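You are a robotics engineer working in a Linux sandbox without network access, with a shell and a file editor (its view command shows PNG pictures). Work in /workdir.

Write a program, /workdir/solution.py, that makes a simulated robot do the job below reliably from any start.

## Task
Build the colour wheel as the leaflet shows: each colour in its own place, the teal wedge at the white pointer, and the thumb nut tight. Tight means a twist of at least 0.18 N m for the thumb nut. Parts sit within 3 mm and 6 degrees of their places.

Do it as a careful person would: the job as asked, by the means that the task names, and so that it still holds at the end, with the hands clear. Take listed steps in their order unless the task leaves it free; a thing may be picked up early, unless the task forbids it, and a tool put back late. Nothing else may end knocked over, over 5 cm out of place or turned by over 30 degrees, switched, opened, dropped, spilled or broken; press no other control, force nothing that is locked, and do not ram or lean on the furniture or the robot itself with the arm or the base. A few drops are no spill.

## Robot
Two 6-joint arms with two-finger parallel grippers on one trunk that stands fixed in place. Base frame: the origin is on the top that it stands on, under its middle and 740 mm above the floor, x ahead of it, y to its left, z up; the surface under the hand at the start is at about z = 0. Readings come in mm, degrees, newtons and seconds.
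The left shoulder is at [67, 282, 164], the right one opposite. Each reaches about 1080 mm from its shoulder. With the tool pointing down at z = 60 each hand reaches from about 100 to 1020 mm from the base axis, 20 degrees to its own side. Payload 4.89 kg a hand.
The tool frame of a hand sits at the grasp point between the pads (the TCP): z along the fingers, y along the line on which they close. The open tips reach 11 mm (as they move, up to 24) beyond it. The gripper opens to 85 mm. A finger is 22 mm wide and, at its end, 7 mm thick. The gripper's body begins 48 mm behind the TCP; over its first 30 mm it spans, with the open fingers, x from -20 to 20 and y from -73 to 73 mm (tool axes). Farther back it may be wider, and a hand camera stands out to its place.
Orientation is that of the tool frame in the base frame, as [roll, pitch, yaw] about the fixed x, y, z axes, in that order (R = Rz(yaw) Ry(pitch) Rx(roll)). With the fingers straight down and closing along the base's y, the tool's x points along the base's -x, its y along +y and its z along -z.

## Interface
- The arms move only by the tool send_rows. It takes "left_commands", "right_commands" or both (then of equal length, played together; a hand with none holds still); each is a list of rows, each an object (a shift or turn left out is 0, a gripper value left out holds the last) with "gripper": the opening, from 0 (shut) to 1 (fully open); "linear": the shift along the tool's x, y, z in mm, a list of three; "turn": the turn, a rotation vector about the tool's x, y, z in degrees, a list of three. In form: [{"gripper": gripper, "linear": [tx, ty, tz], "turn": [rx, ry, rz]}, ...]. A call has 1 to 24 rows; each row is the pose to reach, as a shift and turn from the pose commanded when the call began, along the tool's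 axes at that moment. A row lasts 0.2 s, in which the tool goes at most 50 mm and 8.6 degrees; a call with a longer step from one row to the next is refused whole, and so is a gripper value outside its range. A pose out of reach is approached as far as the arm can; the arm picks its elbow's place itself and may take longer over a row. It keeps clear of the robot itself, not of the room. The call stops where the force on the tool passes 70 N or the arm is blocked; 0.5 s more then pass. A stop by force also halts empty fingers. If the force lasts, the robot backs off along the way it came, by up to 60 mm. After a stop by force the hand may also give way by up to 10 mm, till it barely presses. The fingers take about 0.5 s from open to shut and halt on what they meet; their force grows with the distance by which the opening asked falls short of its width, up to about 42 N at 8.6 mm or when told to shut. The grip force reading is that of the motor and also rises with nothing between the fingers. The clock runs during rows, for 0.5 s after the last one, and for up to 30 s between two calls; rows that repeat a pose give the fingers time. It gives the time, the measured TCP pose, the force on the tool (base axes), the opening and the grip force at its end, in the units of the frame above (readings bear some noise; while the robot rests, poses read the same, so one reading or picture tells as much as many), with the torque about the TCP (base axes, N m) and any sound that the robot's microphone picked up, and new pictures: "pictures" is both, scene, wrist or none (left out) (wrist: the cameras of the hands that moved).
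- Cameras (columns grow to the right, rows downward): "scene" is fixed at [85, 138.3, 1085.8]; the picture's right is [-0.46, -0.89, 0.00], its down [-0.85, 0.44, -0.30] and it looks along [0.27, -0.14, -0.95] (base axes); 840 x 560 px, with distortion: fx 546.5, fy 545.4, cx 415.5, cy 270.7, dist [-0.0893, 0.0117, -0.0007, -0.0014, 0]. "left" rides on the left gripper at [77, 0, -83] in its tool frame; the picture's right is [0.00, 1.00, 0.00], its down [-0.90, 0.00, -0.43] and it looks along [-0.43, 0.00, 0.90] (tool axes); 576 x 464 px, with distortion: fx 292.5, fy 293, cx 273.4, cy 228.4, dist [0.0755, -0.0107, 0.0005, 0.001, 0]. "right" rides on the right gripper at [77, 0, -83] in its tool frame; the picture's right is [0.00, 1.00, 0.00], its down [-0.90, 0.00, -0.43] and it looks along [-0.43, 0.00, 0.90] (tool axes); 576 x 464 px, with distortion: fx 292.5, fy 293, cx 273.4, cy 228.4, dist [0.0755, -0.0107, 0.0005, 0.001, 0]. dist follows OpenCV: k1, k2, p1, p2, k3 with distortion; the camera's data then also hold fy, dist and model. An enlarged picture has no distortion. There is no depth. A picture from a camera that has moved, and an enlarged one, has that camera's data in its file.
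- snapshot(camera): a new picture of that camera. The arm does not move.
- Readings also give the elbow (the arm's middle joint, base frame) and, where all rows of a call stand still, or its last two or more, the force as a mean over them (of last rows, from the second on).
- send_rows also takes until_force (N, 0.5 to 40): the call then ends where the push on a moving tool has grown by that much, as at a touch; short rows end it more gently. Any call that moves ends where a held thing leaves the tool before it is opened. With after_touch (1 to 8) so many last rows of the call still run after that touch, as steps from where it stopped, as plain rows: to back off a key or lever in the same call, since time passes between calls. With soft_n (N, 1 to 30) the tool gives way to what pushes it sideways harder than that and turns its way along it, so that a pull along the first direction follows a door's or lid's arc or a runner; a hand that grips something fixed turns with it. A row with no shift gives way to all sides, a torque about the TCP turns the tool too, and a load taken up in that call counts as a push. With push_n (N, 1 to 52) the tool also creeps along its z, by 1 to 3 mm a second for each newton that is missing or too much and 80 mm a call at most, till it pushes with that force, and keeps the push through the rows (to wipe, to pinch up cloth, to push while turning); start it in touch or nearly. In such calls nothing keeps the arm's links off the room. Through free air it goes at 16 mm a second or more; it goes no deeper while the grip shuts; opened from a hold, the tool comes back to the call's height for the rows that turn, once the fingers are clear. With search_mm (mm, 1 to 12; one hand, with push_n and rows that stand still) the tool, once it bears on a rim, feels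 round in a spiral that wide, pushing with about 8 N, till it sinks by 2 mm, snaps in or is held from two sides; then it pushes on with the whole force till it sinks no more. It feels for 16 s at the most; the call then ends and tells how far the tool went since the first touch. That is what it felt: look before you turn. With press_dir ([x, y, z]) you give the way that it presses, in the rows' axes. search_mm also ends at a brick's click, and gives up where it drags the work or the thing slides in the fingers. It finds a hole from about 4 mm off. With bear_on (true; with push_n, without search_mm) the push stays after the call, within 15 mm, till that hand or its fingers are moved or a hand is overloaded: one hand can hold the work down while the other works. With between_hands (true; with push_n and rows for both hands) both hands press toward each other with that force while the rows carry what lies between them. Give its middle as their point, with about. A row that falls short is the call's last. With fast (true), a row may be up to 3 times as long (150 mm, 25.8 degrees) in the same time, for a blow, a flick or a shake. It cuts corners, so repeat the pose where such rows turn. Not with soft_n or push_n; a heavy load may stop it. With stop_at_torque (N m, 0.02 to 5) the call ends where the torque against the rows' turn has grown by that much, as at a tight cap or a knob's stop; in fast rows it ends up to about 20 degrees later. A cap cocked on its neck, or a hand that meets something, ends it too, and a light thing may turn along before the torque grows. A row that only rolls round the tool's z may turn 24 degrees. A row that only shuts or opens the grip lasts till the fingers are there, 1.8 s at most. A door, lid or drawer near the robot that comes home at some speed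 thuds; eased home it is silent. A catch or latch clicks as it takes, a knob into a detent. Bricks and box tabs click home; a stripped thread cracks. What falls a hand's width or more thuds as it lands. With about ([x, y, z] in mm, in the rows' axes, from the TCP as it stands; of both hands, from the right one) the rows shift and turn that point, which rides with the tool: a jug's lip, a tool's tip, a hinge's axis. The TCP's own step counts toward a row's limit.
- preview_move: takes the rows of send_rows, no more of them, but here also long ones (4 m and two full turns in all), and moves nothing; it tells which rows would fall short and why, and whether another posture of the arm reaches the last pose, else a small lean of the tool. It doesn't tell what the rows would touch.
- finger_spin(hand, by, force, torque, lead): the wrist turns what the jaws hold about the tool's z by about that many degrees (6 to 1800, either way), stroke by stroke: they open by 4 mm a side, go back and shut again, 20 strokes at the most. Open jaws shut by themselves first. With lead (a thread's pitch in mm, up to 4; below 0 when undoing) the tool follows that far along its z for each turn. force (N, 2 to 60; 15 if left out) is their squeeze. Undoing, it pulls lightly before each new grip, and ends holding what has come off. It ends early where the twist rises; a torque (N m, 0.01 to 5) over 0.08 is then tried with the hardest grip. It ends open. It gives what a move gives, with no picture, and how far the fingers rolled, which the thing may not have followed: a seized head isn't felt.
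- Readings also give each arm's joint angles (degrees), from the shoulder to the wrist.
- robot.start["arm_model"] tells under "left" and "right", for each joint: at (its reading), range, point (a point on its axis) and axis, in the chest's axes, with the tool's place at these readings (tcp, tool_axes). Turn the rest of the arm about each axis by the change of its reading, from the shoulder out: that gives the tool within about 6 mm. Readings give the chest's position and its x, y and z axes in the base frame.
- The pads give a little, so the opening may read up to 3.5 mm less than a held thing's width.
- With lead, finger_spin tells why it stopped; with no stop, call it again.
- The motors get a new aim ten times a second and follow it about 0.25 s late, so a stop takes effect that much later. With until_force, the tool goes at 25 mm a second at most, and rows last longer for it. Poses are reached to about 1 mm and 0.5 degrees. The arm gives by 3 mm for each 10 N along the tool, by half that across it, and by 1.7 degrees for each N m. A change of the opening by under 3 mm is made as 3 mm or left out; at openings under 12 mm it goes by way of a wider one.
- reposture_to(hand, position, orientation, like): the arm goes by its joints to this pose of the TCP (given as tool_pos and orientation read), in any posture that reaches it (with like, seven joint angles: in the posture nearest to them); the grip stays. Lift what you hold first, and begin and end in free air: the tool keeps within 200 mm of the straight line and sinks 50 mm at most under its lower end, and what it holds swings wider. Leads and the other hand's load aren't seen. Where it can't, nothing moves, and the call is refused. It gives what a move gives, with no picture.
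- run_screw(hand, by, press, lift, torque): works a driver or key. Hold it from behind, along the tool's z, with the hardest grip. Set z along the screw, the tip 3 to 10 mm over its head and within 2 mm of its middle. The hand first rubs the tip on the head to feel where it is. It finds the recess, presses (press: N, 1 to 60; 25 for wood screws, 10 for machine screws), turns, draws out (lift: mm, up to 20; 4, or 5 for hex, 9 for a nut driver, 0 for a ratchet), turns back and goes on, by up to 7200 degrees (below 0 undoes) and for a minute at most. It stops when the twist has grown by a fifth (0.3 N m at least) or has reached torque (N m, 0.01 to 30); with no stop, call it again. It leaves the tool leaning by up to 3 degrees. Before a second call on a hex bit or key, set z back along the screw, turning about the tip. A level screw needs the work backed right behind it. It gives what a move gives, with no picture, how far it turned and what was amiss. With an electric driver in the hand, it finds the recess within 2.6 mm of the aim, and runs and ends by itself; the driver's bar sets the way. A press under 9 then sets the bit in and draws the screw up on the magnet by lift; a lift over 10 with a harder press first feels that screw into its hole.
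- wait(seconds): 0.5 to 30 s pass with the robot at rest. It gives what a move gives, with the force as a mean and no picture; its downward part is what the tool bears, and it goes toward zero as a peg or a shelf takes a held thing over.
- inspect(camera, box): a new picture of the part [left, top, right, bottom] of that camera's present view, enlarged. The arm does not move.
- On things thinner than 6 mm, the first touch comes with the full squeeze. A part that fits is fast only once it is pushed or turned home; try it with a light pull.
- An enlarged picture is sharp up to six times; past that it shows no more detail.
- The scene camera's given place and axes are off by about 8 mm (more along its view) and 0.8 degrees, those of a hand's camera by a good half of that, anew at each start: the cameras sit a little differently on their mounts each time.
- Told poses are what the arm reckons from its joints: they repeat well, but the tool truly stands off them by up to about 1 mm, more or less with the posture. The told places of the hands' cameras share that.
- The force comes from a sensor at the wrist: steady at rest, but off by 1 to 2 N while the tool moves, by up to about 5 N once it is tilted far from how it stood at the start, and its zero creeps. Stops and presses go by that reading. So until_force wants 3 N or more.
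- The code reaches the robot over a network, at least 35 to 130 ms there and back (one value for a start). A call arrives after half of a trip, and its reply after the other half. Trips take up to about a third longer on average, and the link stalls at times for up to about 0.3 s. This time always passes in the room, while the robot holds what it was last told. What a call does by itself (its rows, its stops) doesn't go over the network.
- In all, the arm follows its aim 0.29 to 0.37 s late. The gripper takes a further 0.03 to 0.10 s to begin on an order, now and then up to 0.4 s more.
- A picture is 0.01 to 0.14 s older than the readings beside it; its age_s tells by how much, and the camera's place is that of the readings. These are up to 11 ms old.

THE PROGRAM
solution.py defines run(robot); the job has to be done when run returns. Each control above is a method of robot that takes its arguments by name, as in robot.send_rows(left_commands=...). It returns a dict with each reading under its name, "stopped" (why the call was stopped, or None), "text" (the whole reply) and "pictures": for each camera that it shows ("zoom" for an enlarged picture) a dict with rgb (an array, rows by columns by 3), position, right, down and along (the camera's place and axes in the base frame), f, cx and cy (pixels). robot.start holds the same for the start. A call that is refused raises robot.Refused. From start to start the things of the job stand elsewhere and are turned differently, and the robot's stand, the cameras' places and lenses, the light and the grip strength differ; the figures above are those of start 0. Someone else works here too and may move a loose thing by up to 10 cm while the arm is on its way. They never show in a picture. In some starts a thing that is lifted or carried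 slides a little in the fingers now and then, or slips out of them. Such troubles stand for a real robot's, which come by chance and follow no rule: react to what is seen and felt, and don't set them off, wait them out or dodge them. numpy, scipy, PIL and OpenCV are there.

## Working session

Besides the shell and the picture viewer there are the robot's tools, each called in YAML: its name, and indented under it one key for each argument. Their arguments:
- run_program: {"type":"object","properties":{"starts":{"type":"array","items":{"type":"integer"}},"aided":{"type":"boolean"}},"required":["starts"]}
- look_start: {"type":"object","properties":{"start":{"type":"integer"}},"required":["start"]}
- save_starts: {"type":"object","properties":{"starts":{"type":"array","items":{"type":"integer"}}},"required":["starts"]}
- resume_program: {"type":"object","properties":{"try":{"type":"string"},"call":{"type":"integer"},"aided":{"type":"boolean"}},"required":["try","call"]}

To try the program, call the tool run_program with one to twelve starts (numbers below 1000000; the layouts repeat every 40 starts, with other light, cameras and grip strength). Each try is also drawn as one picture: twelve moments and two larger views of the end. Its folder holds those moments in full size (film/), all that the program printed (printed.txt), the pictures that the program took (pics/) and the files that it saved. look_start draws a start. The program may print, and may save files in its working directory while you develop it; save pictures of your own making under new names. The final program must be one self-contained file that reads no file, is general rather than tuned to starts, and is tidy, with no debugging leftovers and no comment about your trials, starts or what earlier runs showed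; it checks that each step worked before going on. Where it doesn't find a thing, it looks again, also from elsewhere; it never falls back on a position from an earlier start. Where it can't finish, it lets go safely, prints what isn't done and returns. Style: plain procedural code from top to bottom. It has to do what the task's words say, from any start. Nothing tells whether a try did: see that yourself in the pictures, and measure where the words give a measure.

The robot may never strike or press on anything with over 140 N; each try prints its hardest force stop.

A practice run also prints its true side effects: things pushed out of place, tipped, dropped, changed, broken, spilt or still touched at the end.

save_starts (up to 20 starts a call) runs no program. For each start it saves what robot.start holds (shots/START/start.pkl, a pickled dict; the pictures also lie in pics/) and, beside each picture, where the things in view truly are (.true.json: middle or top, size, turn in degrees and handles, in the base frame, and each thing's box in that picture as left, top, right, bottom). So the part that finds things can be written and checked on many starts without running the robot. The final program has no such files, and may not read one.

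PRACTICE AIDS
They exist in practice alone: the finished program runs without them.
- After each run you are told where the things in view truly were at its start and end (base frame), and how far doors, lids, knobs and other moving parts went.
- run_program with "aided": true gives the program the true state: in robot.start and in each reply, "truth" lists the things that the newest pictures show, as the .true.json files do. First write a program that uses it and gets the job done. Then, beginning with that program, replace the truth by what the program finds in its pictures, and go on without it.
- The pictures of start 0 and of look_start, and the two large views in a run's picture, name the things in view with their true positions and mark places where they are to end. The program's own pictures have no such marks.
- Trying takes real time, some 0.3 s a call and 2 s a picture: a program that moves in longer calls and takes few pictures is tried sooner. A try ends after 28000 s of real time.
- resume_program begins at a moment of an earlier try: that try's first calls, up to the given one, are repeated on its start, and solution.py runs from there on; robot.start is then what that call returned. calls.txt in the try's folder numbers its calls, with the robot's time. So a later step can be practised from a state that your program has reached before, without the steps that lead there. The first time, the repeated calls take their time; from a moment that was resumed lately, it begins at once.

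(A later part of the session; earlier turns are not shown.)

```bash
cd /workdir; ls runs | tail -30; ls dev; wc -l dev/src/*.py; cat solution.py
```

```text
021_start38
021_start7
022_start13
023_start0
023_start11
023_start2
024_start120
024_start121
024_start122
024_start124
024_start127
024_start129
024_start131
024_start133
024_start135
024_start140
024_start147
024_start159
025_start163
025_start165
025_start166
025_start171
026_start209
026_start211
027_start168
027_start170
027_start172
027_start174
027_start176
027_start177
__pycache__
a.png
an1.py
build.py
col0.py
col1.py
col2.py
cs.py
cw.py
cw_old.py
dd.py
dd2.py
dd2_0.pkl
dd2_1.pkl
dd3.py
det.pkl
drops.py
ed.py
fv.py
ga.py
gb.py
gc.py
gd.py
gd2.py
gd3.py
guard.py
guardB.pkl
kin0.py
leaf.py
lg.sh
lib0.py
log.txt
m0.png
m1.png
m2.png
m3.png
meas.py
meas2.py
mo.py
mont.py
mv.py
n1.py
n2.py
par0.pkl
par1.pkl
par2.pkl
pl.py
pl2.py
pl3.py
plan1.py
sol_dev.py
src
src_v1
src_v2
src_v3
src_v4
t1.py
t2.py
t3.py
t4.pkl
t4.py
t5.py
t6.py
t7.py
t8.py
t9.py
tb.pkl
tb0.py
tb1.py
tb2.py
tb3.py
tb4.py
tb5.py
tb6.py
tb7.py
tr.py
tumble.py
tv.py
wrap.py
  190 dev/src/a_kit.py
  260 dev/src/b_arm.py
   82 dev/src/c_pictures.py
  325 dev/src/d_fit.py
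  190 dev/src/e_search.py
  285 dev/src/f_handling.py
  107 dev/src/g_job.py
 1439 total
import os,sys
os.environ.setdefault('OMP_NUM_THREADS','1'); os.environ.setdefault('OPENBLAS_NUM_THREADS','1')
sys.path.insert(0,'/workdir/dev')
import tumble
def run(robot): tumble.main(robot,1400)
```

```bash
cd /workdir/dev; cat src/a_kit.py src/b_arm.py
```

```text
"""Builds the colour wheel: ten wedges, four discs, the hub plate, the washer and the thumb nut.

Every thing is found by fitting the edges of its known shape to a picture. Lengths are in mm and
angles in degrees; a pose is a 4x4 matrix, in the robot's base frame unless said otherwise.
"""
from itertools import islice
from types import SimpleNamespace as Record

import cv2
import numpy as np
from numpy.linalg import inv, norm
from scipy.fft import fft2, ifft2
from scipy.optimize import least_squares, linear_sum_assignment
from scipy.spatial.transform import Rotation

S = Record()  # the robot, and all that has been learnt about the room in this run
X, Y, Z = np.eye(3)
TIME_LIMIT = 4000  # seconds after which nothing more is begun


# ---------------------------------------------------------------- geometry

def pose(shift=(0, 0, 0), turn=(0, 0, 0)):
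    """The pose, or poses, with this shift and this rotation vector."""
    shift, turn = np.broadcast_arrays(np.asarray(shift, float), np.asarray(turn, float))
    result = np.tile(np.eye(4), shift.shape[:-1] + (1, 1))
    matrices = Rotation.from_rotvec(np.radians(turn.reshape(-1, 3))).as_matrix()
    result[..., :3, :3] = matrices.reshape(shift.shape + (3,))
    result[..., :3, 3] = shift
    return result


def turns(axis, angles):
    return pose(turn=np.multiply.outer(angles, axis))


def up(height):
    return pose(np.multiply.outer(height, Z))


def turn_of(poses):
    return np.degrees(Rotation.from_matrix(poses[..., :3, :3]).as_rotvec())


def tilt_of(poses):
    return np.degrees(np.arccos(np.clip(poses[..., 2, 2], -1, 1)))


def apply(poses, points):
    return points @ np.swapaxes(poses[..., :3, :3], -1, -2) + poses[..., None, :3, 3]


def dot(a, b):
    return np.einsum("...i,...i", a, b)


def unit(vectors):
    return vectors / np.maximum(norm(vectors, axis=-1, keepdims=True), 1e-9)


def spoke(angles):
    """Level unit vectors at these angles from the x axis."""
    angles = np.radians(angles)
    return np.multiply.outer(np.cos(angles), X) + np.multiply.outer(np.sin(angles), Y)


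def segment_distance(points, a, b):
    along = np.clip(dot(points - a, b - a) / dot(b - a, b - a), 0, 1)
    return norm(points - a - along[..., None] * (b - a), axis=-1)


# ---------------------------------------------------------------- the kit's shapes

def edge_rows(points, wall, cap, rounding=0.0, crease=1.0):
    """Edge samples: point, the normals of its two faces, rounding, and its weight as a crease."""
    ones = np.ones((len(points), 1))
    return np.hstack([points, wall * ones, cap * ones, rounding * ones, crease * ones])


def prism(corners, low, high, round_top=0.0, round_foot=0.0, crease=0.3):
    """A convex upright prism: its bounding planes, its edge samples and its corners."""
    following = np.roll(corners, -1, axis=0)
    middles, walls = (corners + following) / 2, unit(np.cross(following - corners, Z))
    planes = np.vstack([np.c_[walls, dot(walls, middles)], [0, 0, 1, high], [0, 0, -1, -low]])
    edges = [edge_rows(middles + high * Z, walls, Z, round_top, crease)]
    if round_foot is not None:
        edges.append(edge_rows(middles + low * Z, walls, -Z, round_foot, crease))
    before = np.roll(walls, 1, axis=0)
    bent = dot(before, walls) < 0.9999
    for height in np.arange(low + 3, high - round_top - 1, 2.5):
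        edges.append(edge_rows(corners[bent] + height * Z, walls[bent], before[bent], crease=0))
    return Record(planes=planes, edges=np.vstack(edges),
                  corners=np.vstack([corners + low * Z, corners + high * Z]))


def cylinder(radius, low, high, *rest):
    count = int(np.clip(2.5 * radius, 28, 60))
    corners = radius / np.cos(np.pi / count) * spoke(np.arange(count) * 360 / count)
    return prism(corners, low, high, *rest)


def block(x0, x1, y0, y1, low, high):
    return prism(np.array([[x0, y0, 0], [x1, y0, 0], [x1, y1, 0], [x0, y1, 0]], float), low, high)


def ring(radius, height, angles, outward=1, cap=Z, centre=(0, 0, 0), crease=1.0):
    """Edge samples of a flat face's round border: its outline, or a hole with outward -1."""
    return edge_rows(centre + radius * spoke(angles) + height * Z, outward * spoke(angles), cap, 0, crease)


def shape(prisms, *more_edges, **facts):
    corners = np.vstack([piece.corners for piece in prisms])
    middle = (corners.min(0) + corners.max(0)) / 2
    return Record(solids=[piece.planes for piece in prisms], corners=corners, middle=middle,
                  radius=norm(corners - middle, axis=1).max(),
                  edges=np.vstack([piece.edges for piece in prisms] + list(more_edges)), **facts)


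def wedge_outline():
    """Seen from above: the knob is at the origin and the wide end lies along x."""
    arc = 97.0 * spoke(np.linspace(-17.15, 17.15, 13)) - 65.0 * X
    left, right = np.array([-37.0, 7.63, 0]), np.array([-37.0, -7.63, 0])
    return np.vstack([arc[:-1], np.linspace(arc[-1], left, 15)[:-1],
                      np.linspace(left, right, 5)[:-1], np.linspace(right, arc[0], 15)[:-1]])


def wheel_shape():
    """The wheel's base, with the origin on the table under the stud and x toward the pointer."""
    result = shape([block(-125, 125, -125, 125, 12, 36), cylinder(105, 36, 43.5), cylinder(26, 43, 50), cylinder(4, 50, 84)]
                   + [block(x - 19, x + 19, y - 19, y + 19, 36, 43.5) for x, y in CORNERS])
    edges = [ring(26, 49.6, np.arange(0, 360, 10)),
             ring(98.4, 43.5, np.add.outer(36 * np.arange(10), np.linspace(-12, 12, 7)).ravel(), -1)]
    for angle in 18 + 36 * np.arange(10):
        for side in spoke([angle - 90, angle + 90]):
            points = np.outer(np.linspace(38, 90, 7), spoke(angle)) + 1.25 * side + 43.3 * Z
            edges.append(edge_rows(points, side, Z))
    for radius, step, centre in [(104.95, 3, 0 * Z)] + [(22.53, 12, (x, y, 0)) for x, y in CORNERS]:
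        edges.append(ring(radius, 43.5, np.arange(0, 360, step), centre=centre, crease=0.2))
        edges.append(ring(radius, 36, np.arange(0, 360, step), cap=-Z, centre=centre))
    for side, (x, y) in zip(spoke([0, 90, 180, 270]), CORNERS):
        points = np.outer(np.linspace(-115, 115, 36), np.cross(Z, side)) + 125.3 * side + 37.3 * Z
        edges.append(edge_rows(points, side, Z, 4.3, 0))
        edges.append(ring(18.2, 43.5, np.arange(0, 360, 15), -1, centre=(x, y, 0)))
    result.edges = np.vstack(edges)
    return result


# The parts in the leaflet's order: kind, tones beside the wooden board (see find_at) in
# hundredths, and how much the lightness varies with light and sheen.
KIT = {
    "teal wedge": ("wedge", (-1, -69, -21), 12), "navy wedge": ("wedge", (-24, -32, -43), 12),
    "plum wedge": ("wedge", (-26, 24, -41), 12), "pink wedge": ("wedge", (32, 12, -23), 12),
    "red wedge": ("wedge", (-28, 63, -15), 12), "coral wedge": ("wedge", (17, 28, 0), 12),
    "mustard wedge": ("wedge", (12, 0, 39), 12), "cream wedge": ("wedge", (32, -9, -8), 12),
    "brown wedge": ("wedge", (-32, 9, -8), 12), "sage wedge": ("wedge", (-1, -36, 11), 12),
    "white disc": ("disc", (40, -13, -17), 14), "grey disc": ("disc", (-6, -17, -20), 14),
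    "black disc": ("disc", (-63, -13, -19), 14), "gold disc": ("disc", (4, 4, 31), 14),
    "hub plate": ("hub", (31, -13, -10), 14), "washer": ("washer", (10, -13, -17), 30),
    "thumb nut": ("nut", (-35, 8, 27), 30),
}
# Their seats, with x toward the pointer: the wedges go clockwise from it, the discs into the corner rings.
CORNERS = [(96, 96), (96, -96), (-96, -96), (-96, 96)]
SEATS = dict(zip(KIT, [turns(Z, -36 * k) @ pose((66, 0, 36)) for k in range(10)]
                 + [pose((x, y, 36)) for x, y in CORNERS] + [pose(height * Z) for height in (50, 68, 72)]))

# A grip is (the end of the part that the hand comes from, width, how deep the pads may go).
HOLE, KNOB = np.arange(0, 360, 20), cylinder(7.5, 14, 31, 2.1, None, 0.6)
SHAPES = {
    "wedge": shape([prism(wedge_outline(), 0, 14, 1.1, 0.8), KNOB], grips=[(1, 15, 16.5)]),
    "knob": shape([KNOB]),
    "disc": shape([cylinder(18, 0, 22, 2.4, 0.4)], grips=[(1, 36, 10), (-1, 36, 13)]),
    "hub": shape([cylinder(40, 0, 4.7, 1.0), cylinder(15, 4.7, 18, 1.0, None)], ring(4.5, 18, HOLE, -1),
                 grips=[(1, 30, 7)]),
    "washer": shape([cylinder(12, 0, 4, 0, None, 1)], ring(4.5, 4, HOLE, -1),
                    grips=[(1, 24, -3.5), (1, 24, 0.9)]),
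    "nut": shape([cylinder(14.64, 16.2, 26.9, 1.0, 0.3), cylinder(8.9, 0, 16.2, 0, 0)],
                 ring(4, 0, HOLE, -1, -Z), grips=[(1, 30, 15), (-1, 18, 14)]),
    "wheel": wheel_shape(),
}
BOARD_TOP, STAND_TOP = 12.0, 20.0  # the washer waits on a small stand
BOARD = block(-150, 160, -425, 425, 0, BOARD_TOP).planes  # about the place where the wheel is first found


def depth_outside(planes, points):
    """About how far the points lie outside a convex solid; below zero inside it."""
    return (points @ planes[:, :3].T - planes[:, 3]).max(-1)


def middle_of(thing):
    return apply(thing.pose, SHAPES[thing.kind].middle)[0]


# ---------------------------------------------------------------- the arms and what they may hit
# A posture is (swing of the arm, reach, height of the TCP, pitch, splay and roll of the wrist).

SIDE = {"left": 1.0, "right": -1.0}
OTHER = {"left": "right", "right": "left"}
LINK_RADII = np.array([62, 65, 50, 55, 38, 40, 40, 40, 85, 87])
DOWN = turns(Y, 180)


def postures_of(hand, tools):
    """The postures that put the tool at these poses."""
    side, x, z = SIDE[hand], tools[..., :3, 0], tools[..., :3, 2]
    tcp = tools[..., :3, 3] - (60, 420 * side, 0)
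    wrist = tcp - 242 * z
    offset = np.arcsin(np.minimum(134 / norm(wrist[..., :2], axis=-1), 1))
    swing = np.degrees(np.arctan2(wrist[..., 1], wrist[..., 0]) + side * offset)
    out, inward = spoke(swing), spoke(swing - 90 * side)
    pitch = np.arctan2(-dot(z, out), -z[..., 2])
    back = np.sin(pitch)[..., None] * Z - np.cos(pitch)[..., None] * out
    angles = np.degrees([pitch, np.arccos(np.clip(dot(z, inward), -1, 1)),
                         np.arctan2(dot(x, np.cross(z, back)), dot(x, back))])
    return np.stack([swing, dot(tcp, out), tcp[..., 2], *angles], -1)


def arm_at(hand, postures):
    """For each posture: the tool's pose, both ends of each link, and how far the joints are from their limits."""
    side, swing = SIDE[hand], postures[:, 0]
    pitch, splay, roll = np.radians(postures[:, 3:].T)[..., None]
    out, inward = spoke(swing), spoke(swing - 90 * side)
    back = np.sin(pitch) * Z - np.cos(pitch) * out
    z = np.cos(splay) * inward - np.sin(splay) * (np.sin(pitch) * out + np.cos(pitch) * Z)
    x = np.cos(roll) * back + np.sin(roll) * np.cross(z, back)
    foot = np.array([60, 420 * side, 164]) + 0 * out
    tcp = foot + postures[:, 1:2] * out + (134 + 242 * np.cos(splay)) * inward + (postures[:, 2:3] - 164) * Z
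    tools = pose(tcp)
    tools[:, :3, :3] = np.stack([x, np.cross(z, x), z], -1)
    wrist3 = tcp - 242 * z
    wrist2 = wrist3 + 100 * back
    ahead, above = dot(wrist2 - foot, out), wrist2[:, 2] - 164
    bend = np.arccos(np.clip((ahead ** 2 + above ** 2 - 425 ** 2 - 392 ** 2) / (2 * 425 * 392), -1, 1))
    lift = np.arctan2(ahead, above) - np.arctan2(392 * np.sin(bend), 425 + 392 * np.cos(bend))
    elbow = foot + 425 * (np.sin(lift)[:, None] * out + np.cos(lift)[:, None] * Z)
    links = np.array([(foot - 130 * Z, foot + 12 * Z), (foot + 38 * inward, foot + 158 * inward),
                      (foot + 138 * inward, elbow + 138 * inward), (elbow + 27 * inward, elbow + 147 * inward),
                      (elbow + 7 * inward, wrist2 - 127 * inward), (wrist2 - 147 * inward, wrist2),
                      (wrist2 + 20 * back, wrist3), (wrist3 - 20 * z, tcp - 95 * z), (tcp - 95 * z, tcp),
                      (foot - 131 * Z, foot - 129 * Z)])
    joints = np.c_[swing, np.degrees(np.c_[lift, bend, lift + bend - pitch[:, 0]]), postures[:, 4:],
                   dot(wrist3 - foot, out)]
    play = np.minimum(joints - (-166, -88, 22, -58, 25, -170, 70), (166, 105, 159, 265, 155, 170, 1000) - joints)
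    return tools, links, play.min(1)


def tip_of(opening):
    """How far the fingertips reach beyond the TCP at this opening."""
    return 24.3 - 57 + np.sqrt(57 ** 2 - (opening / 2 - 5.2) ** 2)


def hand_balls(opening):
    """The gripper and its camera as balls (x, y, z, radius) in the tool's frame."""
    half, tip = opening / 2, tip_of(opening)
    finger = [(x, half + y, tip, 0) for x in (-11, -5.5, 0, 5.5, 11) for y in (0, 7)]
    finger += [(x, half + 4, tip - z, 4) for x in (-7, 7) for z in (6, 13, 20, 28)]
    finger += [(0, half + 9, tip - 38, 14), (0, half + 20, tip - 52, 14), (0, 38 + half / 2, -45, 18),
               (0, 56, -72, 20), (0, 16, -72, 27)]
    finger = np.array(finger)
    return np.vstack([finger, finger * (1, -1, 1, 1), (83, 0, -93, 24), (55, 0, -105, 22), (-40, 0, -96, 26)])


def room_gap(points):
    """Distance to table, board, leaflet and wall, the shelf above, and the things beside the board."""
    if S.board is None:
        return points[..., 2] - 200
    local = apply(inv(S.board), points)
    x, y, z = np.moveaxis(local, -1, 0)
    beside = np.maximum(z - 260, (z + 2 * (500 + np.minimum(y, 60 - y))) / 2.24)
    return np.min([z, depth_outside(BOARD, local), 355 - x, 0.522 * z - 0.853 * (x - 165),
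                   745 - z - 0.6 * np.maximum(x - 150, 0), beside], axis=0)


def gaps(hand, postures, opening, load=None, ignore=None, other=None):
    """For each posture: the least gap to the robot itself or to a joint's limit, and the least gap to all else.

    load holds the points of a carried part in the tool's frame; other is the other arm's posture.
    """
    tools, links, play = arm_at(hand, postures)
    balls = hand_balls(opening)
    if load is not None:
        balls = np.vstack([balls, np.c_[load, np.zeros(len(load))]])
    share = np.linspace(0, 1, 7)[:, None]
    points = np.hstack([a[:, None] + share * (b - a)[:, None] for a, b in links[2:8]]
                       + [apply(tools, balls[:, :3])])
    radii = np.r_[np.repeat(LINK_RADII[2:8], 7), balls[:, 3]]

    def gap_to(a, b, radius, first=0):
        return (segment_distance(points[:, first:], a, b) - radii[first:]).min(1) - radius

    other_links = arm_at(OTHER[hand], (posture(OTHER[hand]) if other is None else other)[None])[1]
    own = [gap_to(*links[k][:, :, None], LINK_RADII[k], first)
           for k, first in ((0, 21), (1, 21), (2, 21), (4, 42), (9, 21))]
    own += [gap_to(*other_links[k], radius + 8 * (1 < k < 9)) for k, radius in enumerate(LINK_RADII)]
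    own += [gap_to(0 * Z, 60 * Z, 45), gap_to(95 * Z - 100 * X, 95 * Z + 50 * X, 22),
            gap_to(83 * Z, 1090 * Z - 245 * X, 25)]
    points, radii = points[:, 7:], radii[7:]  # the upper arm never comes near the room
    rest = room_gap(points) - radii
    for thing in S.things.values():
        if thing is not ignore:
            near = norm(points - middle_of(thing), axis=-1) - radii < SHAPES[thing.kind].radius + 20
            local = apply(inv(thing.pose), points[near])
            outside = np.min([depth_outside(planes, local) for planes in SHAPES[thing.kind].solids], axis=0)
            rest[near] = np.minimum(rest[near], outside - np.broadcast_to(radii, near.shape)[near])
    return np.min(own + [15 * play], axis=0), rest.min(1)


def parks(hand):
    """Postures that keep an arm out of the way; the last is swung back the farthest."""
    return np.array([[SIDE[hand] * swing, reach, 330, 0, 90, 0] for swing, reach in ((35, 340), (85, 340), (158, 420))])


def effort(hand, postures, opening, before, least=0.6, ignore=None):
    """How unhandy each posture is, coming from before; infinite where something is in the way."""
    own, rest = gaps(hand, postures, opening, ignore=ignore, other=parks(OTHER[hand])[-1])
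    way = (np.abs(postures - before) * (0.05, 0.01, 0.01, 0.03, 0.03, 0.03)).sum(-1)
    cramped = np.maximum(45 - own, 0) ** 2 / 25 + 100 * np.maximum(10 - own, 0) + 3 * np.maximum(2 - rest, 0)
    return np.where((own > 0) & (rest > least), way + cramped + np.maximum(postures[:, 1] - 450, 0) ** 2 / 4000, np.inf)


def sameness(hand, postures, tried):
    """A cost for postures that are much like those already tried, given as (hand, posture)."""
    return sum(40 * np.exp(-(((postures - old) / (8, 50, 30, 20, 20, 45)) ** 2).sum(-1))
               for who, old in tried if who == hand)


# ---------------------------------------------------------------- moving

def tool(hand):
    """The tool's pose as last read."""
    turn = Rotation.from_euler("xyz", S.now[hand + "_orientation"], degrees=True).as_rotvec()
    return pose(S.now[hand + "_tool_pos"], np.degrees(turn))


def posture(hand):
    return postures_of(hand, S.aim[hand])


def width(hand):
    return float(S.now[hand + "_grip_width"])


def settle():
    S.now = S.robot.wait(seconds=0.5)


def out_of_time():
    return S.now["t"] > TIME_LIMIT


def rows_for(hand, path):
    """The rows that lead through these poses; a turn goes on past half a circle without a jump."""
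    rows, turn = [], 0 * Z
    for step in inv(S.aim[hand]) @ path:
        ways = turn_of(step) - np.outer((0, 360), unit(turn_of(step)))
        turn = ways[norm(ways - turn, axis=1).argmin()]
        rows.append({"linear": step[:3, 3].tolist(), "turn": turn.tolist()})
    return rows


def send(hand, path, opening=None, **options):
    """Moves the tool through these poses, one row each. Tells whether it got to the last."""
    for first in range(0, len(path), 21):
        piece = path[first:first + 21]
        rows = rows_for(hand, piece)
        if opening is not None:
            rows[0]["gripper"] = float(np.clip(opening / 85, 0, 1))
        try:
            S.now = S.robot.send_rows(**{hand + "_commands": rows}, **options)
        except S.robot.Refused:
            return False
        S.aim[hand] = piece[-1]
        miss = inv(piece[-1]) @ tool(hand)
        if S.now["stopped"] or norm(miss[:3, 3]) > 6 or norm(turn_of(miss)) > 4:
            settle()
            S.aim[hand] = tool(hand)
            return False
    return True


def in_reach(hand, path):
    """Whether the robot itself finds that the tool can pass through these poses."""
    rows = rows_for(hand, path[np.linspace(len(path) - 1, 0, min(len(path), 24)).round().astype(int)[::-1]])
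    try:
        return "every row is in reach" in S.robot.preview_move(**{hand + "_commands": rows})["text"]
    except S.robot.Refused:
        return False


def line(start, goal, step):
    """Poses along the straight way from start to goal, at most step apart."""
    way = inv(start) @ goal
    count = int(max(norm(way[:3, 3]) / step, norm(turn_of(way)) / 7.5)) + 1
    share = np.arange(1, count + 1)[:, None] / count
    return start @ pose(share * way[:3, 3], share * turn_of(way))


def straight(hand, goal, step=30, opening=None, **options):
    return send(hand, line(S.aim[hand], goal, step), opening, **options)


def set_fingers(hand, opening):
    send(hand, np.array([S.aim[hand]] * 2), opening)


def sweep(hand, start, goal, step):
    """Postures from start to goal, so close together that the tool moves about step between them."""
    tools = arm_at(hand, np.linspace(start, goal, 21))[0]
    steps = inv(tools[:-1]) @ tools[1:]
    longest = max(norm(steps[:, :3, 3], axis=1).max(), 5.5 * norm(turn_of(steps), axis=1).max())
    return np.linspace(start, goal, int(20 * longest / step) + 2)


def free_ways(hand, goal, opening, load):
    """Paths of the tool to a posture that touch nothing: directly, over the top, or by some detour."""
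    start, dice = posture(hand), np.random.default_rng(0)
    thing, points = load or (None, None)
    own, rest = gaps(hand, np.array([start, goal]), opening, points, thing)
    need_own, need_rest = min(own.min() - 2, 30), min(rest.min() - 1, 10)
    routes = [[start, goal]]
    for rise in (20, 45, 90, 160, 260):
        top = min(start[2], goal[2]) + rise
        routes.append([start, *(np.r_[end[:2], max(end[2], top), end[3:]] for end in (start, goal)), goal])
    for _ in range(40):
        shift = dice.normal(size=6) * (25, 70, 0, 10, 10, 30) + (0, 50, dice.uniform(0, 150), 0, 0, 0)
        routes.append([start, (start + goal) / 2 + shift, goal])
        routes.append([start, start + shift, goal + shift, goal])
    for route in routes:
        legs = [(a, b) for a, b in zip(route, route[1:]) if norm(a - b) > 1e-6]
        own, rest = gaps(hand, np.vstack([goal] + [sweep(hand, *leg, 14) for leg in legs]), opening, points, thing)
        if own.min() > need_own and rest.min() > need_rest:
            yield [arm_at(hand, sweep(hand, *leg, 42))[0][1:] for leg in legs]


def travel(hand, goal, opening=None, load=None):
    """Takes the arm to a posture through free air. load is (a carried thing, its points in the tool's frame)."""
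    for legs in islice(free_ways(hand, goal, max(width(hand), opening or 0), load), 16):
        if not legs or in_reach(hand, np.vstack(legs)):
            return all(send(hand, leg, opening) for leg in legs)
    return False


def make_way(hand, postures):
    """Parks the other arm, if need be, so that this one can pass through the postures."""
    other, stops = OTHER[hand], [posture(hand), *postures]
    way = np.vstack([sweep(hand, a, b, 60) for a, b in zip(stops, stops[1:])])
    free = gaps(hand, way, 85, other=parks(other)[-1])[0]
    for k, park in enumerate([posture(other), *parks(other)]):
        if (gaps(hand, way, 85, other=park)[0] >= np.minimum(free, 70)).all():
            return k == 0 or travel(other, park)
    return False
```

```bash
cd /workdir/dev; cat src/c_pictures.py src/d_fit.py
```

```text
# ---------------------------------------------------------------- pictures

def camera_of(picture):
    axes = np.transpose([picture["right"], picture["down"], picture["along"]])
    return pose(picture["position"], np.degrees(Rotation.from_matrix(axes).as_rotvec()))


def project(view, points):
    local = (points - view.camera[:3, 3]) @ view.camera[:3, :3]
    return view.f * local[..., :2] / np.maximum(local[..., 2:], 1) + view.centre


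def sample(image, pixels):
    pixels = np.atleast_2d(pixels).astype(np.float32)
    flat = pixels if pixels.ndim == 3 else pixels[None]
    values = cv2.remap(image, flat, None, cv2.INTER_LINEAR, borderMode=cv2.BORDER_REPLICATE)
    return values if pixels.ndim == 3 else values[0]


def in_frame(view, points, border=3):
    pixels = project(view, points)
    return ((pixels > border) & (pixels < np.array(view.rgb.shape[1::-1]) - border)).all(-1)


def finger_solids(opening):
    """Convex solids, in the tool's frame, that cover what a hand's camera sees of its fingers."""
    half, tip = opening / 2, tip_of(opening)
    boxes = [(11, half + 0.5, half + 9, tip - 40, tip), (11, half + 3, half + 17, tip - 62, tip - 20),
             (18, half, 76, -90, tip - 52)]
    return [block(-x, x, *sorted((side * y0, side * y1)), z0, z1).planes
            for x, y0, y1, z0, z1 in boxes for side in (1, -1)]


def view_of(picture, hand, opening):
    """A picture with its true camera, the tool's pose, and its colours made ready for finding edges."""
    told, light = camera_of(picture), np.log(picture["rgb"].astype(np.float32) + 30)
    tones = light @ np.float32([[0.33, 1.1, 0], [0.45, -1.1, 0.8], [0.22, 0, -0.8]])
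    return Record(hand=hand, rgb=picture["rgb"], f=picture["f"], centre=np.array([picture["cx"], picture["cy"]]),
                  told=told, camera=told @ S.skew[hand], tool=told @ inv(S.mount[hand]), fingers=finger_solids(opening),
                  tones=cv2.GaussianBlur(tones, (0, 0), 0.8))


def photograph(hand, target=None, span=None):
    """The whole view of a hand's camera, or an enlarged part that is span wide at the target."""
    settle()
    lens = S.robot.start["pictures"][hand]
    size = np.array(lens["rgb"].shape[1::-1])
    middle = half = size / 2
    if span:
        x, y, z = apply(inv(tool(hand) @ S.mount[hand] @ S.skew[hand]), target)[0]
        half = half * np.clip(lens["f"] * span / z / size[0], 0.17, 1)
        bulge = 1 + lens.get("dist", [0])[0] * (x * x + y * y) / (z * z)
        middle = np.clip(lens["f"] * bulge * np.array([x, y]) / z + (lens["cx"], lens["cy"]), half, size - half)
    box = [int(round(value)) for value in (*(middle - half), *(middle + half))]
    return view_of(S.robot.inspect(camera=hand, box=box)["pictures"]["zoom"], hand, width(hand))


def lookouts(hand, target, distance):
    """Postures from which a hand's camera has the target in plain view, and how unhandy each is.

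    From afar it looks steeply down. From near by it looks aslant, so that a part's sides show.
    """
    leans = [Z * 0] + [lean * spoke(angle) for lean in (15, 32, 48) for angle in range(0, 360, 45)]
    tools = (pose(turn=leans)[:, None] @ turns(Z, np.arange(0, 360, 30)) @ DOWN).reshape(-1, 4, 4)
    eye, best_slant = S.mount[hand][:3, 3], 12 if distance > 250 else 24
    sight = np.linspace(eye, eye + distance * turns(Y, -best_slant)[:3, 2], 10)
    tools[:, :3, 3] = target - tools[:, :3, :3] @ sight[-1]
    postures = postures_of(hand, tools)
    cost = effort(hand, postures, 85, posture(hand), least=25) + sameness(hand, postures, S.looks)
    blocked = gaps(hand, postures, 85, sight[2:], other=parks(OTHER[hand])[-1])[0] < 14
    slant = np.degrees(np.arccos(-tools[:, 2, :3] @ unit(sight[-1] - eye)))
    return postures, np.where(blocked, np.inf, cost + np.abs(slant - best_slant) / 2 + tilt_of(DOWN @ tools) / 10)


def go_to_best(hand, postures, cost):
    """Takes the open hand to the handiest of the postures that it can get to."""
    for k in np.argsort(cost)[:4]:
        if np.isfinite(cost[k]) and make_way(hand, [postures[k]]) and travel(hand, postures[k], 85):
            return True
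    return False


# ---------------------------------------------------------------- fitting a shape to a picture

FAINT = 0.008  # an edge's least change of tone for each pixel


def behind(planes, points, eye, grow):
    """Which points a convex solid, grown by so much, hides from the eye."""
    a, b = points @ planes[:, :3].T - planes[:, 3] - grow, eye @ planes[:, :3].T - planes[:, 3] - grow
    crossing = a / np.where(a == b, 1e-9, a - b)
    enter = np.where(a > 0, np.where(b < a, crossing, np.inf), 0).max(1)
    return enter < np.where((a <= 0) & (b > 0), crossing, 1).min(1)


def in_sight(view, points, screens=()):
    """Which points are in the picture, and hidden neither by the fingers nor by the screening things."""
    seen = in_frame(view, points)
    groups = [(view.tool, view.fingers)]
    for at, solids in groups + [(thing.pose, SHAPES[thing.kind].solids) for thing in screens]:
        local, eye = apply(inv(at), points), apply(inv(at), view.camera[:3, 3])
        for planes in solids:
            seen &= ~behind(planes, local, eye, 0.4)
    return seen


def outline(view, edges, at):
    """Where edge samples show from this camera, the direction across each, and its weight."""
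    corner, wall, cap, rounding = edges[:, :3], edges[:, 3:6], edges[:, 6:9], edges[:, 9:10]
    centre = corner - rounding * (wall + cap)
    sight = unit((view.camera[:3, 3] - at[:3, 3]) @ at[:3, :3] - centre)
    a, b = dot(sight, wall), dot(sight, cap)
    contour = (a > 0) != (b > 0)
    weight = np.where(contour, 1, edges[:, 10] * (a > 0))
    use = weight > 0
    wall, cap, sight, a, b = wall[use], cap[use], sight[use], a[use, None], b[use, None]
    bulge = unit(np.where(contour[use, None], np.abs(b) * wall + np.abs(a) * cap, wall + cap))
    across = unit(np.cross(np.cross(wall, cap), sight))
    across *= np.sign(dot(across, wall))[:, None]
    return apply(at, centre[use] + rounding[use] * bulge), across @ at[:3, :3].T, weight[use]


def open_edges(view, kind, at, screens=()):
    """The edge samples of a shape that nothing hides."""
    edges, eye = SHAPES[kind].edges, apply(inv(at), view.camera[:3, 3])
    seen = in_sight(view, apply(at, edges[:, :3]), screens)
    for planes in SHAPES[kind].solids:
        seen &= ~behind(planes, edges[:, :3], eye, -0.3)
    return edges[seen]


def nearest_edges(view, points, across, reach, pixel, falling):
    """How far across from each point the picture has a sharp edge, and how sure that edge is.

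    At the points marked as falling, only an edge that is darker on its outer side counts.
    """
    middle = project(view, points)
    normal = project(view, points + 0.75 * pixel * across) - middle
    count = int(reach / pixel / 0.75) + 5
    line = middle[:, None] + np.arange(-count, count + 1)[:, None] * normal[:, None]
    sideways = 2 * normal[:, None, ::-1] * (1, -1)
    one, two, three = (sample(view.tones, line + side * sideways) for side in (-1, 0, 1))
    profile = (one + two + three) / 3
    change = profile[:, 2:] - profile[:, :-2]
    slope = norm(change, axis=2) / 1.5
    slope[falling] *= change[falling, :, 0] < 0
    before, here, after = slope[:, 3:-5], slope[:, 4:-4], slope[:, 5:-3]
    sharp = here - np.minimum(slope[:, :-8], slope[:, 8:]) - norm(one - three, axis=2)[:, 5:-5] / 4
    sharp = np.maximum(sharp, 0) * ((here >= before) & (here >= after))
    offsets = 0.75 * pixel * np.arange(5 - count, count - 4)
    best = np.arange(len(points)), (np.sqrt(sharp) * np.exp(-(offsets / reach) ** 2)).argmax(1)
    before, here, after, sharp = before[best], here[best], after[best], sharp[best]
    between = np.clip(0.5 * (before - after) / np.minimum(before - 2 * here + after, -1e-6), -1, 1)
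    return offsets[best[1]] + 0.75 * pixel * between, sharp ** 2 / (sharp ** 2 + FAINT ** 2)


def fit(view, kind, guess, reach, slack=(8, 8, 15, 15), screens=()):
    """The pose near guess at which the shape's edges lie on those of the picture, and the share that do.

    Edges are sought within reach; slack is how far the guess may be off: sideways, in height, in tilt and in yaw.
    """
    at, pivot = guess, pose(SHAPES[kind].middle)
    pixel = norm(guess[:3, 3] - view.camera[:3, 3]) / view.f
    finest = max(3 * pixel, 1.0)
    stiffness = np.repeat([*slack[:2], *np.radians(slack[2:])], (2, 1, 2, 1)) ** -2
    for k, reach in enumerate(np.r_[np.geomspace(max(reach, finest), finest, 5), finest]):
        if k % 3 == 0:
            edges = open_edges(view, kind, at, screens)
        points, across, weight = outline(view, edges, at)
        if len(points) < 12:
            return guess, 0.0
        offset, sure = nearest_edges(view, points, across, reach, pixel, (kind == "wheel") & (points[:, 2] > 40))
        centre = (at @ pivot)[:3, 3]
        levers = np.c_[across, np.cross(points - centre, across)]
        drift = np.r_[centre - (guess @ pivot)[:3, 3], np.radians(turn_of(at @ inv(guess)))]
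        change = np.zeros(6)
        for scale in reach * np.array([0.5, 0.25, 0.15, 0.12]):
            trust = weight * sure / (scale ** 2 + (offset - levers @ change) ** 2) / 4
            change = np.linalg.solve(levers.T * trust @ levers + np.diag(stiffness),
                                     levers.T @ (trust * offset) - stiffness * drift)
        at = pose(centre + change[:3], np.degrees(change[3:])) @ pose(-centre) @ at
    close = np.exp(-((offset - levers @ change) / ((0.6 if kind == "nut" else 0.2) + 0.8 * pixel)) ** 2)
    facing = across @ view.camera[:3, :2]
    sides = 2 * (facing[:, 0] > 0) + (facing[:, 1] > 0)
    held, all_of = np.bincount(sides, weight * sure * close, 4), np.bincount(sides, weight, 4)
    return at, float(0.6 * held.sum() / all_of.sum() + 0.4 * (held / (all_of + 1e-9))[all_of > weight.sum() / 10].min())


def best_of(fits):
    return max(fits, key=lambda result: result[1])


# ---------------------------------------------------------------- finding shapes in a picture

def edge_map(view, height, grain):
    """The picture's edges as seen straight down on a level plane: twice their angle, as complex numbers."""
    eye, size = view.camera[:3, 3], np.array(view.rgb.shape[1::-1])
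    rays = np.c_[(np.array([[0, 0], [0, 1], [1, 0], [1, 1]]) * size - view.centre) / view.f, np.ones(4)]
    rays = rays @ view.camera[:3, :3].T
    corners = eye + rays * ((eye[2] - height) / np.maximum(-rays[:, 2], 0.6 * norm(rays, axis=1)))[:, None]
    fine = int(np.clip(round(grain * view.f / (eye[2] - height)), 1, 5))
    first, counts = np.r_[corners[:, :2].min(0), height], np.ptp(corners[:, :2], axis=0) // grain
    xs, ys = (first[k] + grain * ((np.arange(counts[k] * fine) + 0.5) / fine - 0.5) for k in (0, 1))
    grid = np.stack([*np.meshgrid(xs, ys), np.full((len(ys), len(xs)), height)], -1)
    tones = sample(view.tones, project(view, grid))
    dx, dy = (cv2.Sobel(tones, cv2.CV_32F, k, 1 - k, scale=1 / 8) for k in (1, 0))
    slope = np.sqrt((dx * dx + dy * dy).sum(2))
    sharp = np.maximum(slope - cv2.GaussianBlur(slope, (0, 0), 2.5), 0) * in_frame(view, grid)
    field = np.dstack([(dx * dx - dy * dy).sum(2), 2 * (dx * dy).sum(2)])
    field *= (sharp ** 2 / (sharp ** 2 + (0.6 * FAINT) ** 2) / (slope ** 2 + 1e-9))[..., None]
    field = cv2.resize(field, None, fx=1 / fine, fy=1 / fine, interpolation=cv2.INTER_AREA)
    field = fine * cv2.GaussianBlur(field, (0, 0), 1.1)
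    return Record(field=field[..., 0] + 1j * field[..., 1], corner=first, grain=grain, eye=eye, sight=rays.mean(0),
                  tones=np.where(in_frame(view, grid)[..., None], tones, 0)[::fine, ::fine])


def on_map(chart, points):
    """The map's cells (column, row) in which these points show."""
    level = chart.eye + (points - chart.eye) * ((chart.corner[2] - chart.eye[2]) / (points - chart.eye)[..., 2:])
    return (level - chart.corner)[..., :2] / chart.grain


def traced(view, chart, edges, at):
    """How edge samples would show in the map: their cells, and the factors that match them with its field."""
    points, across, weight = outline(view, edges, at)
    cells = on_map(chart, points)
    along = unit(on_map(chart, points + np.cross(across, unit(points - chart.eye))) - cells)
    return cells, (along @ (-1j, -1)) ** 2 * weight / weight.sum()


def peaks(view, chart, kind, poses, least):
    """Where a shape matches the map when these poses are shifted about at their heights, the best first."""
    size = [cv2.getOptimalDFTSize(n + 40) for n in chart.field.shape]
    spectrum = fft2(chart.field.astype(np.complex64), size)
    poses, scores, sight = poses.copy(), [], chart.sight
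    for at in poses:
        middle = apply(at, SHAPES[kind].middle)[0]
        at[:3, 3] += chart.eye + sight * (middle - chart.eye)[2] / sight[2] - middle
        cells, factors = traced(view, chart, SHAPES[kind].edges, at)
        cells = np.rint(cells - on_map(chart, chart.eye + sight)).astype(int)
        stencil = np.zeros(size, np.complex64)
        np.add.at(stencil, (cells[:, 1] % size[0], cells[:, 0] % size[1]), factors.conj())
        scores.append(ifft2(spectrum * fft2(stencil).conj()).real)
    best, which = np.max(scores, 0).astype(np.float32), np.argmax(scores, 0)
    rows, columns = np.nonzero((best > least) & (best == cv2.dilate(best, np.ones((15, 15)))))
    for k in np.argsort(-best[rows, columns])[:60]:
        at, ray = poses[which[rows[k], columns[k]]], chart.corner + chart.grain * np.r_[columns[k], rows[k], 0] - chart.eye
        middle = apply(at, SHAPES[kind].middle)[0]
        yield pose(chart.eye + ray * (middle - chart.eye)[2] / ray[2] - middle) @ at


def find_wheel(view, yaws):
    """The wheel's pose in a picture, turned by about one of the yaws; None if it does not show."""
    for guess in islice(peaks(view, edge_map(view, 43.5, 1.5), "wheel", turns(Z, yaws), 0.12), 2):
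        at, score = fit(view, "wheel", guess, 6)
        if score > 0.55:
            return at
    return None


def standing_on(height, kind, at, eye):
    """The pose moved along the line of sight until the part's lowest point is at that height."""
    ray = apply(at, SHAPES[kind].middle)[0] - eye
    return pose(ray * (height - apply(at, SHAPES[kind].corners)[:, 2].min()) / ray[2]) @ at


def best_fit(view, chart, kind, guess):
    """Fits a part that may be some mm off the guess; it leans otherwise only if that fits clearly better."""
    centre = apply(guess, SHAPES[kind].middle)[0]
    shifts = np.array([(x, y) for x in range(-5, 6) for y in range(-5, 6)])
    trials = []
    for lean in [0 * Z, *(11 * spoke(np.arange(0, 360, 60))), *(22 * spoke(np.arange(0, 360, 30)))]:
        at = pose(centre, lean) @ pose(-centre) @ guess
        cells, factors = traced(view, chart, SHAPES[kind].edges, at)
        cells = np.clip(np.rint(cells + shifts[:, None]).astype(int), 0, np.array(chart.field.shape[::-1]) - 1)
        match = (chart.field[cells[..., 1], cells[..., 0]] @ factors).real
        trials.append((match.max(), pose((*chart.grain * shifts[match.argmax()], 0)) @ at))
    off_board = depth_outside(BOARD[:4], apply(inv(S.board), centre))[0]
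    margin = 0.03 if 0 < off_board < SHAPES[kind].radius else 0.25
    if chart.corner[2] > 45:
        level, score = fit(view, kind, trials[0][1], 4, (8, 8, 0.2, 15))
    else:
        grounds = [0] * int(off_board > -5) + [BOARD_TOP] * int(off_board < 12) + [STAND_TOP] * (kind == "washer")
        level, score = best_of(fit(view, kind, standing_on(ground, kind, trials[0][1], chart.eye), 4, (8, 0.1, 0.2, 15))
                               for ground in grounds)
    trials.sort(key=lambda trial: -trial[0])
    if score > 0.95 - margin or trials[0][0] < 0.3:
        return level, score
    at, other = best_of(fit(view, kind, at, 4) for _, at in trials[:3])
    return (at, other) if other > score + margin and tilt_of(inv(guess) @ at) > 5 else (level, score)


def board_tones(view, point):
    """The tones of the wooden board near a point; if it does not show, as they were last seen."""
    board = np.array([(x, y, BOARD_TOP) for x in range(-140, 151, 14) for y in range(-415, 416, 14) if abs(y) > 145])
    board = apply(S.board, board)
    board = board[in_sight(view, board)]
    if len(board) > 20:
        nearest = board[np.argsort(norm(board - point, axis=1))[:160]]
        S.board_tones[view.hand] = np.median(sample(view.tones, project(view, nearest)), axis=0)
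    return S.board_tones[view.hand]


def find_at(view, kind, at, score):
    """A part as it shows at this pose; its colour is lightness, red against green, and green against blue."""
    points, across, weight = outline(view, open_edges(view, kind, at), at)
    find = Record(kind=kind, pose=at, score=score, detail=weight.sum(), colour=np.zeros(3), shown=0)
    if (weight == 1).sum() > 4:
        inside = (points - np.multiply.outer((2.5, 4), across))[:, weight == 1].reshape(-1, 3)
        tones = sample(view.tones, project(view, inside))
        plain = tones[:, 2 if kind == "nut" else 0]  # shade darkens a part, and glints whiten the brass
        find.colour = np.median(tones[plain >= np.median(plain)], axis=0) - board_tones(view, middle_of(find))
        find.shown = in_sight(view, apply(at, SHAPES[kind].corners)).mean()
    return find


def worth(find, name):
    """How well a find passes for the part of that name, by its edges and its colour."""
    kind, tones, sheen = KIT[name]
    misfit = norm((100 * find.colour - tones) / (sheen, 5, 5))
    return (find.score - 0.25) * find.shown - 0.012 * misfit ** 2 if find.kind == kind else -1


def evidence(find):
    return max(worth(find, name) for name in KIT) * np.sqrt(find.detail * SHAPES[find.kind].radius)


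def distinct(found):
    """Of the finds that overlap, those with the most evidence."""
    kept = []
    for thing in sorted((find for find in found if evidence(find) > 0), key=evidence, reverse=True):
        local = [(other, apply(inv(other.pose), middle_of(thing))[0]) for other in kept]
        if all(depth_outside(SHAPES[other.kind].solids[0], point * (1, 1, 0) + SHAPES[other.kind].middle * Z) > 8
               or abs(point[2]) > 45 for other, point in local):
            kept.append(thing)
    return kept


# How parts are sought: kind, tilt, the side that is lowest, the step between the yaws to try, and how many to expect.
SEARCHES = [("wedge", 0, 0, 9, 11), ("hub", 0, 0, 360, 1), ("washer", 0, 0, 360, 3),
            ("disc", 0, 0, 360, 7), ("disc", 32, 0, 30, 5), ("disc", 90, 0, 15, 3),
            ("nut", 0, 0, 360, 4), ("nut", 180, 0, 360, 4), ("nut", 90, 0, 20, 3)]
# How else they may come to rest after a fall.
TUMBLES = [("wedge", tilt, side, 12, 1) for tilt in (50, 90, 125, 150) for side in (0, 108, 180, -108)]
TUMBLES += [("wedge", 180, 0, 12, 1), ("disc", 180, 0, 360, 2)]


def grounds_near(point, span):
    """About how high a part may rest within span of this point: beside the wheel, on it, or on its stud."""
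    x, y, _ = apply(inv(S.wheel.pose), point)[0]
    outside = max(abs(x), abs(y)) - 124
    return [8] * int(outside > -span) + [44] * int(outside < span) + [72] * int(np.hypot(x, y) < 15 + span)


def may_lie_at(view, point, ground):
    """Whether a point in a picture is over such ground: not on the robot, on a seated disc or far from the board."""
    x, y, _ = apply(inv(S.board), point)[0]
    if not (-400 < x < 150 and abs(y) < 555) or ground not in grounds_near(point, 5):
        return False
    sight = np.linspace(view.camera[:3, 3], point, 12)
    discs = [S.things[name] for name in S.seated if KIT[name][0] == "disc"]
    clear = gaps(view.hand, postures_of(view.hand, view.tool[None]), 85, apply(inv(view.tool), sight[3:]))[0][0] > 2
    return clear and in_sight(view, 2 * sight[-1:] - sight[-4], discs)[0]


def keep_colour(view, chart, name):
    """Cuts an edge map down to the patches of a part's colour. Tells whether it has any."""
    colours = 100 * (chart.tones - board_tones(view, chart.eye))
    palette = [KIT[name][1], (0, 0, 0)] + [tones for kind, tones, _ in KIT.values() if kind == KIT[name][0]]
    misfits = np.array([norm((colours - tones) / (20, 5, 5), axis=2) for tones in palette])
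    patches = (misfits[0] < np.minimum(misfits.min(0) + 1.5, 8)).astype(np.uint8)
    patches = cv2.dilate(cv2.erode(patches, np.ones((7, 7))), np.ones((31, 31)))
    x, y, columns, rows = cv2.boundingRect(patches)
    chart.field = (chart.field * patches)[y:y + rows, x:x + columns]
    chart.corner = chart.corner + chart.grain * np.array([x, y, 0])
    chart.sight = chart.corner + chart.grain * np.array([columns, rows, 0]) / 2 - chart.eye
    return rows > 0


def convincing(view, find):
    """Whether enough of a find's edges show. An empty seat has a wedge's outline too, but no knob."""
    if find.kind != "wedge":
        return find.score > 0.35
    if tilt_of(find.pose) > 40:
        return find.score > (0.72 if tilt_of(find.pose) > 135 else 0.58)
    return find.score > 0.35 and fit(view, "knob", find.pose, 1.5, (1, 1, 1, 1))[1] > 0.2


def detect(view, searches, ground=8, name=None):
    """The parts in a picture that rest at about the height of this ground; with a name, only those of its colour."""
    chart, found = edge_map(view, ground + 15, 1.3), []
    if name and not keep_colour(view, chart, name):
        return []
    for kind, tilt, side, step, most in searches:
        lying = turns(Y, tilt) @ turns(Z, -side)
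        lying = up(ground - apply(lying, SHAPES[kind].corners)[:, 2].min()) @ lying
        guesses = (guess for guess in peaks(view, chart, kind, turns(Z, np.arange(0, 360, step)) @ lying, 0.16)
                   if may_lie_at(view, apply(guess, SHAPES[kind].middle)[0], ground))
        for guess in islice(guesses, most):
            ends = [guess, guess @ up(22) @ turns(Y, 180)] if (kind, tilt) == ("disc", 90) else [guess]
            find = find_at(view, kind, *best_of(best_fit(view, chart, kind, end) for end in ends))
            lowest = apply(find.pose, SHAPES[kind].corners)[:, 2].min()
            if find.shown > 0.8 and -14 < lowest - ground < 22 and convincing(view, find):
                found.append(find)
    return distinct(found)
```

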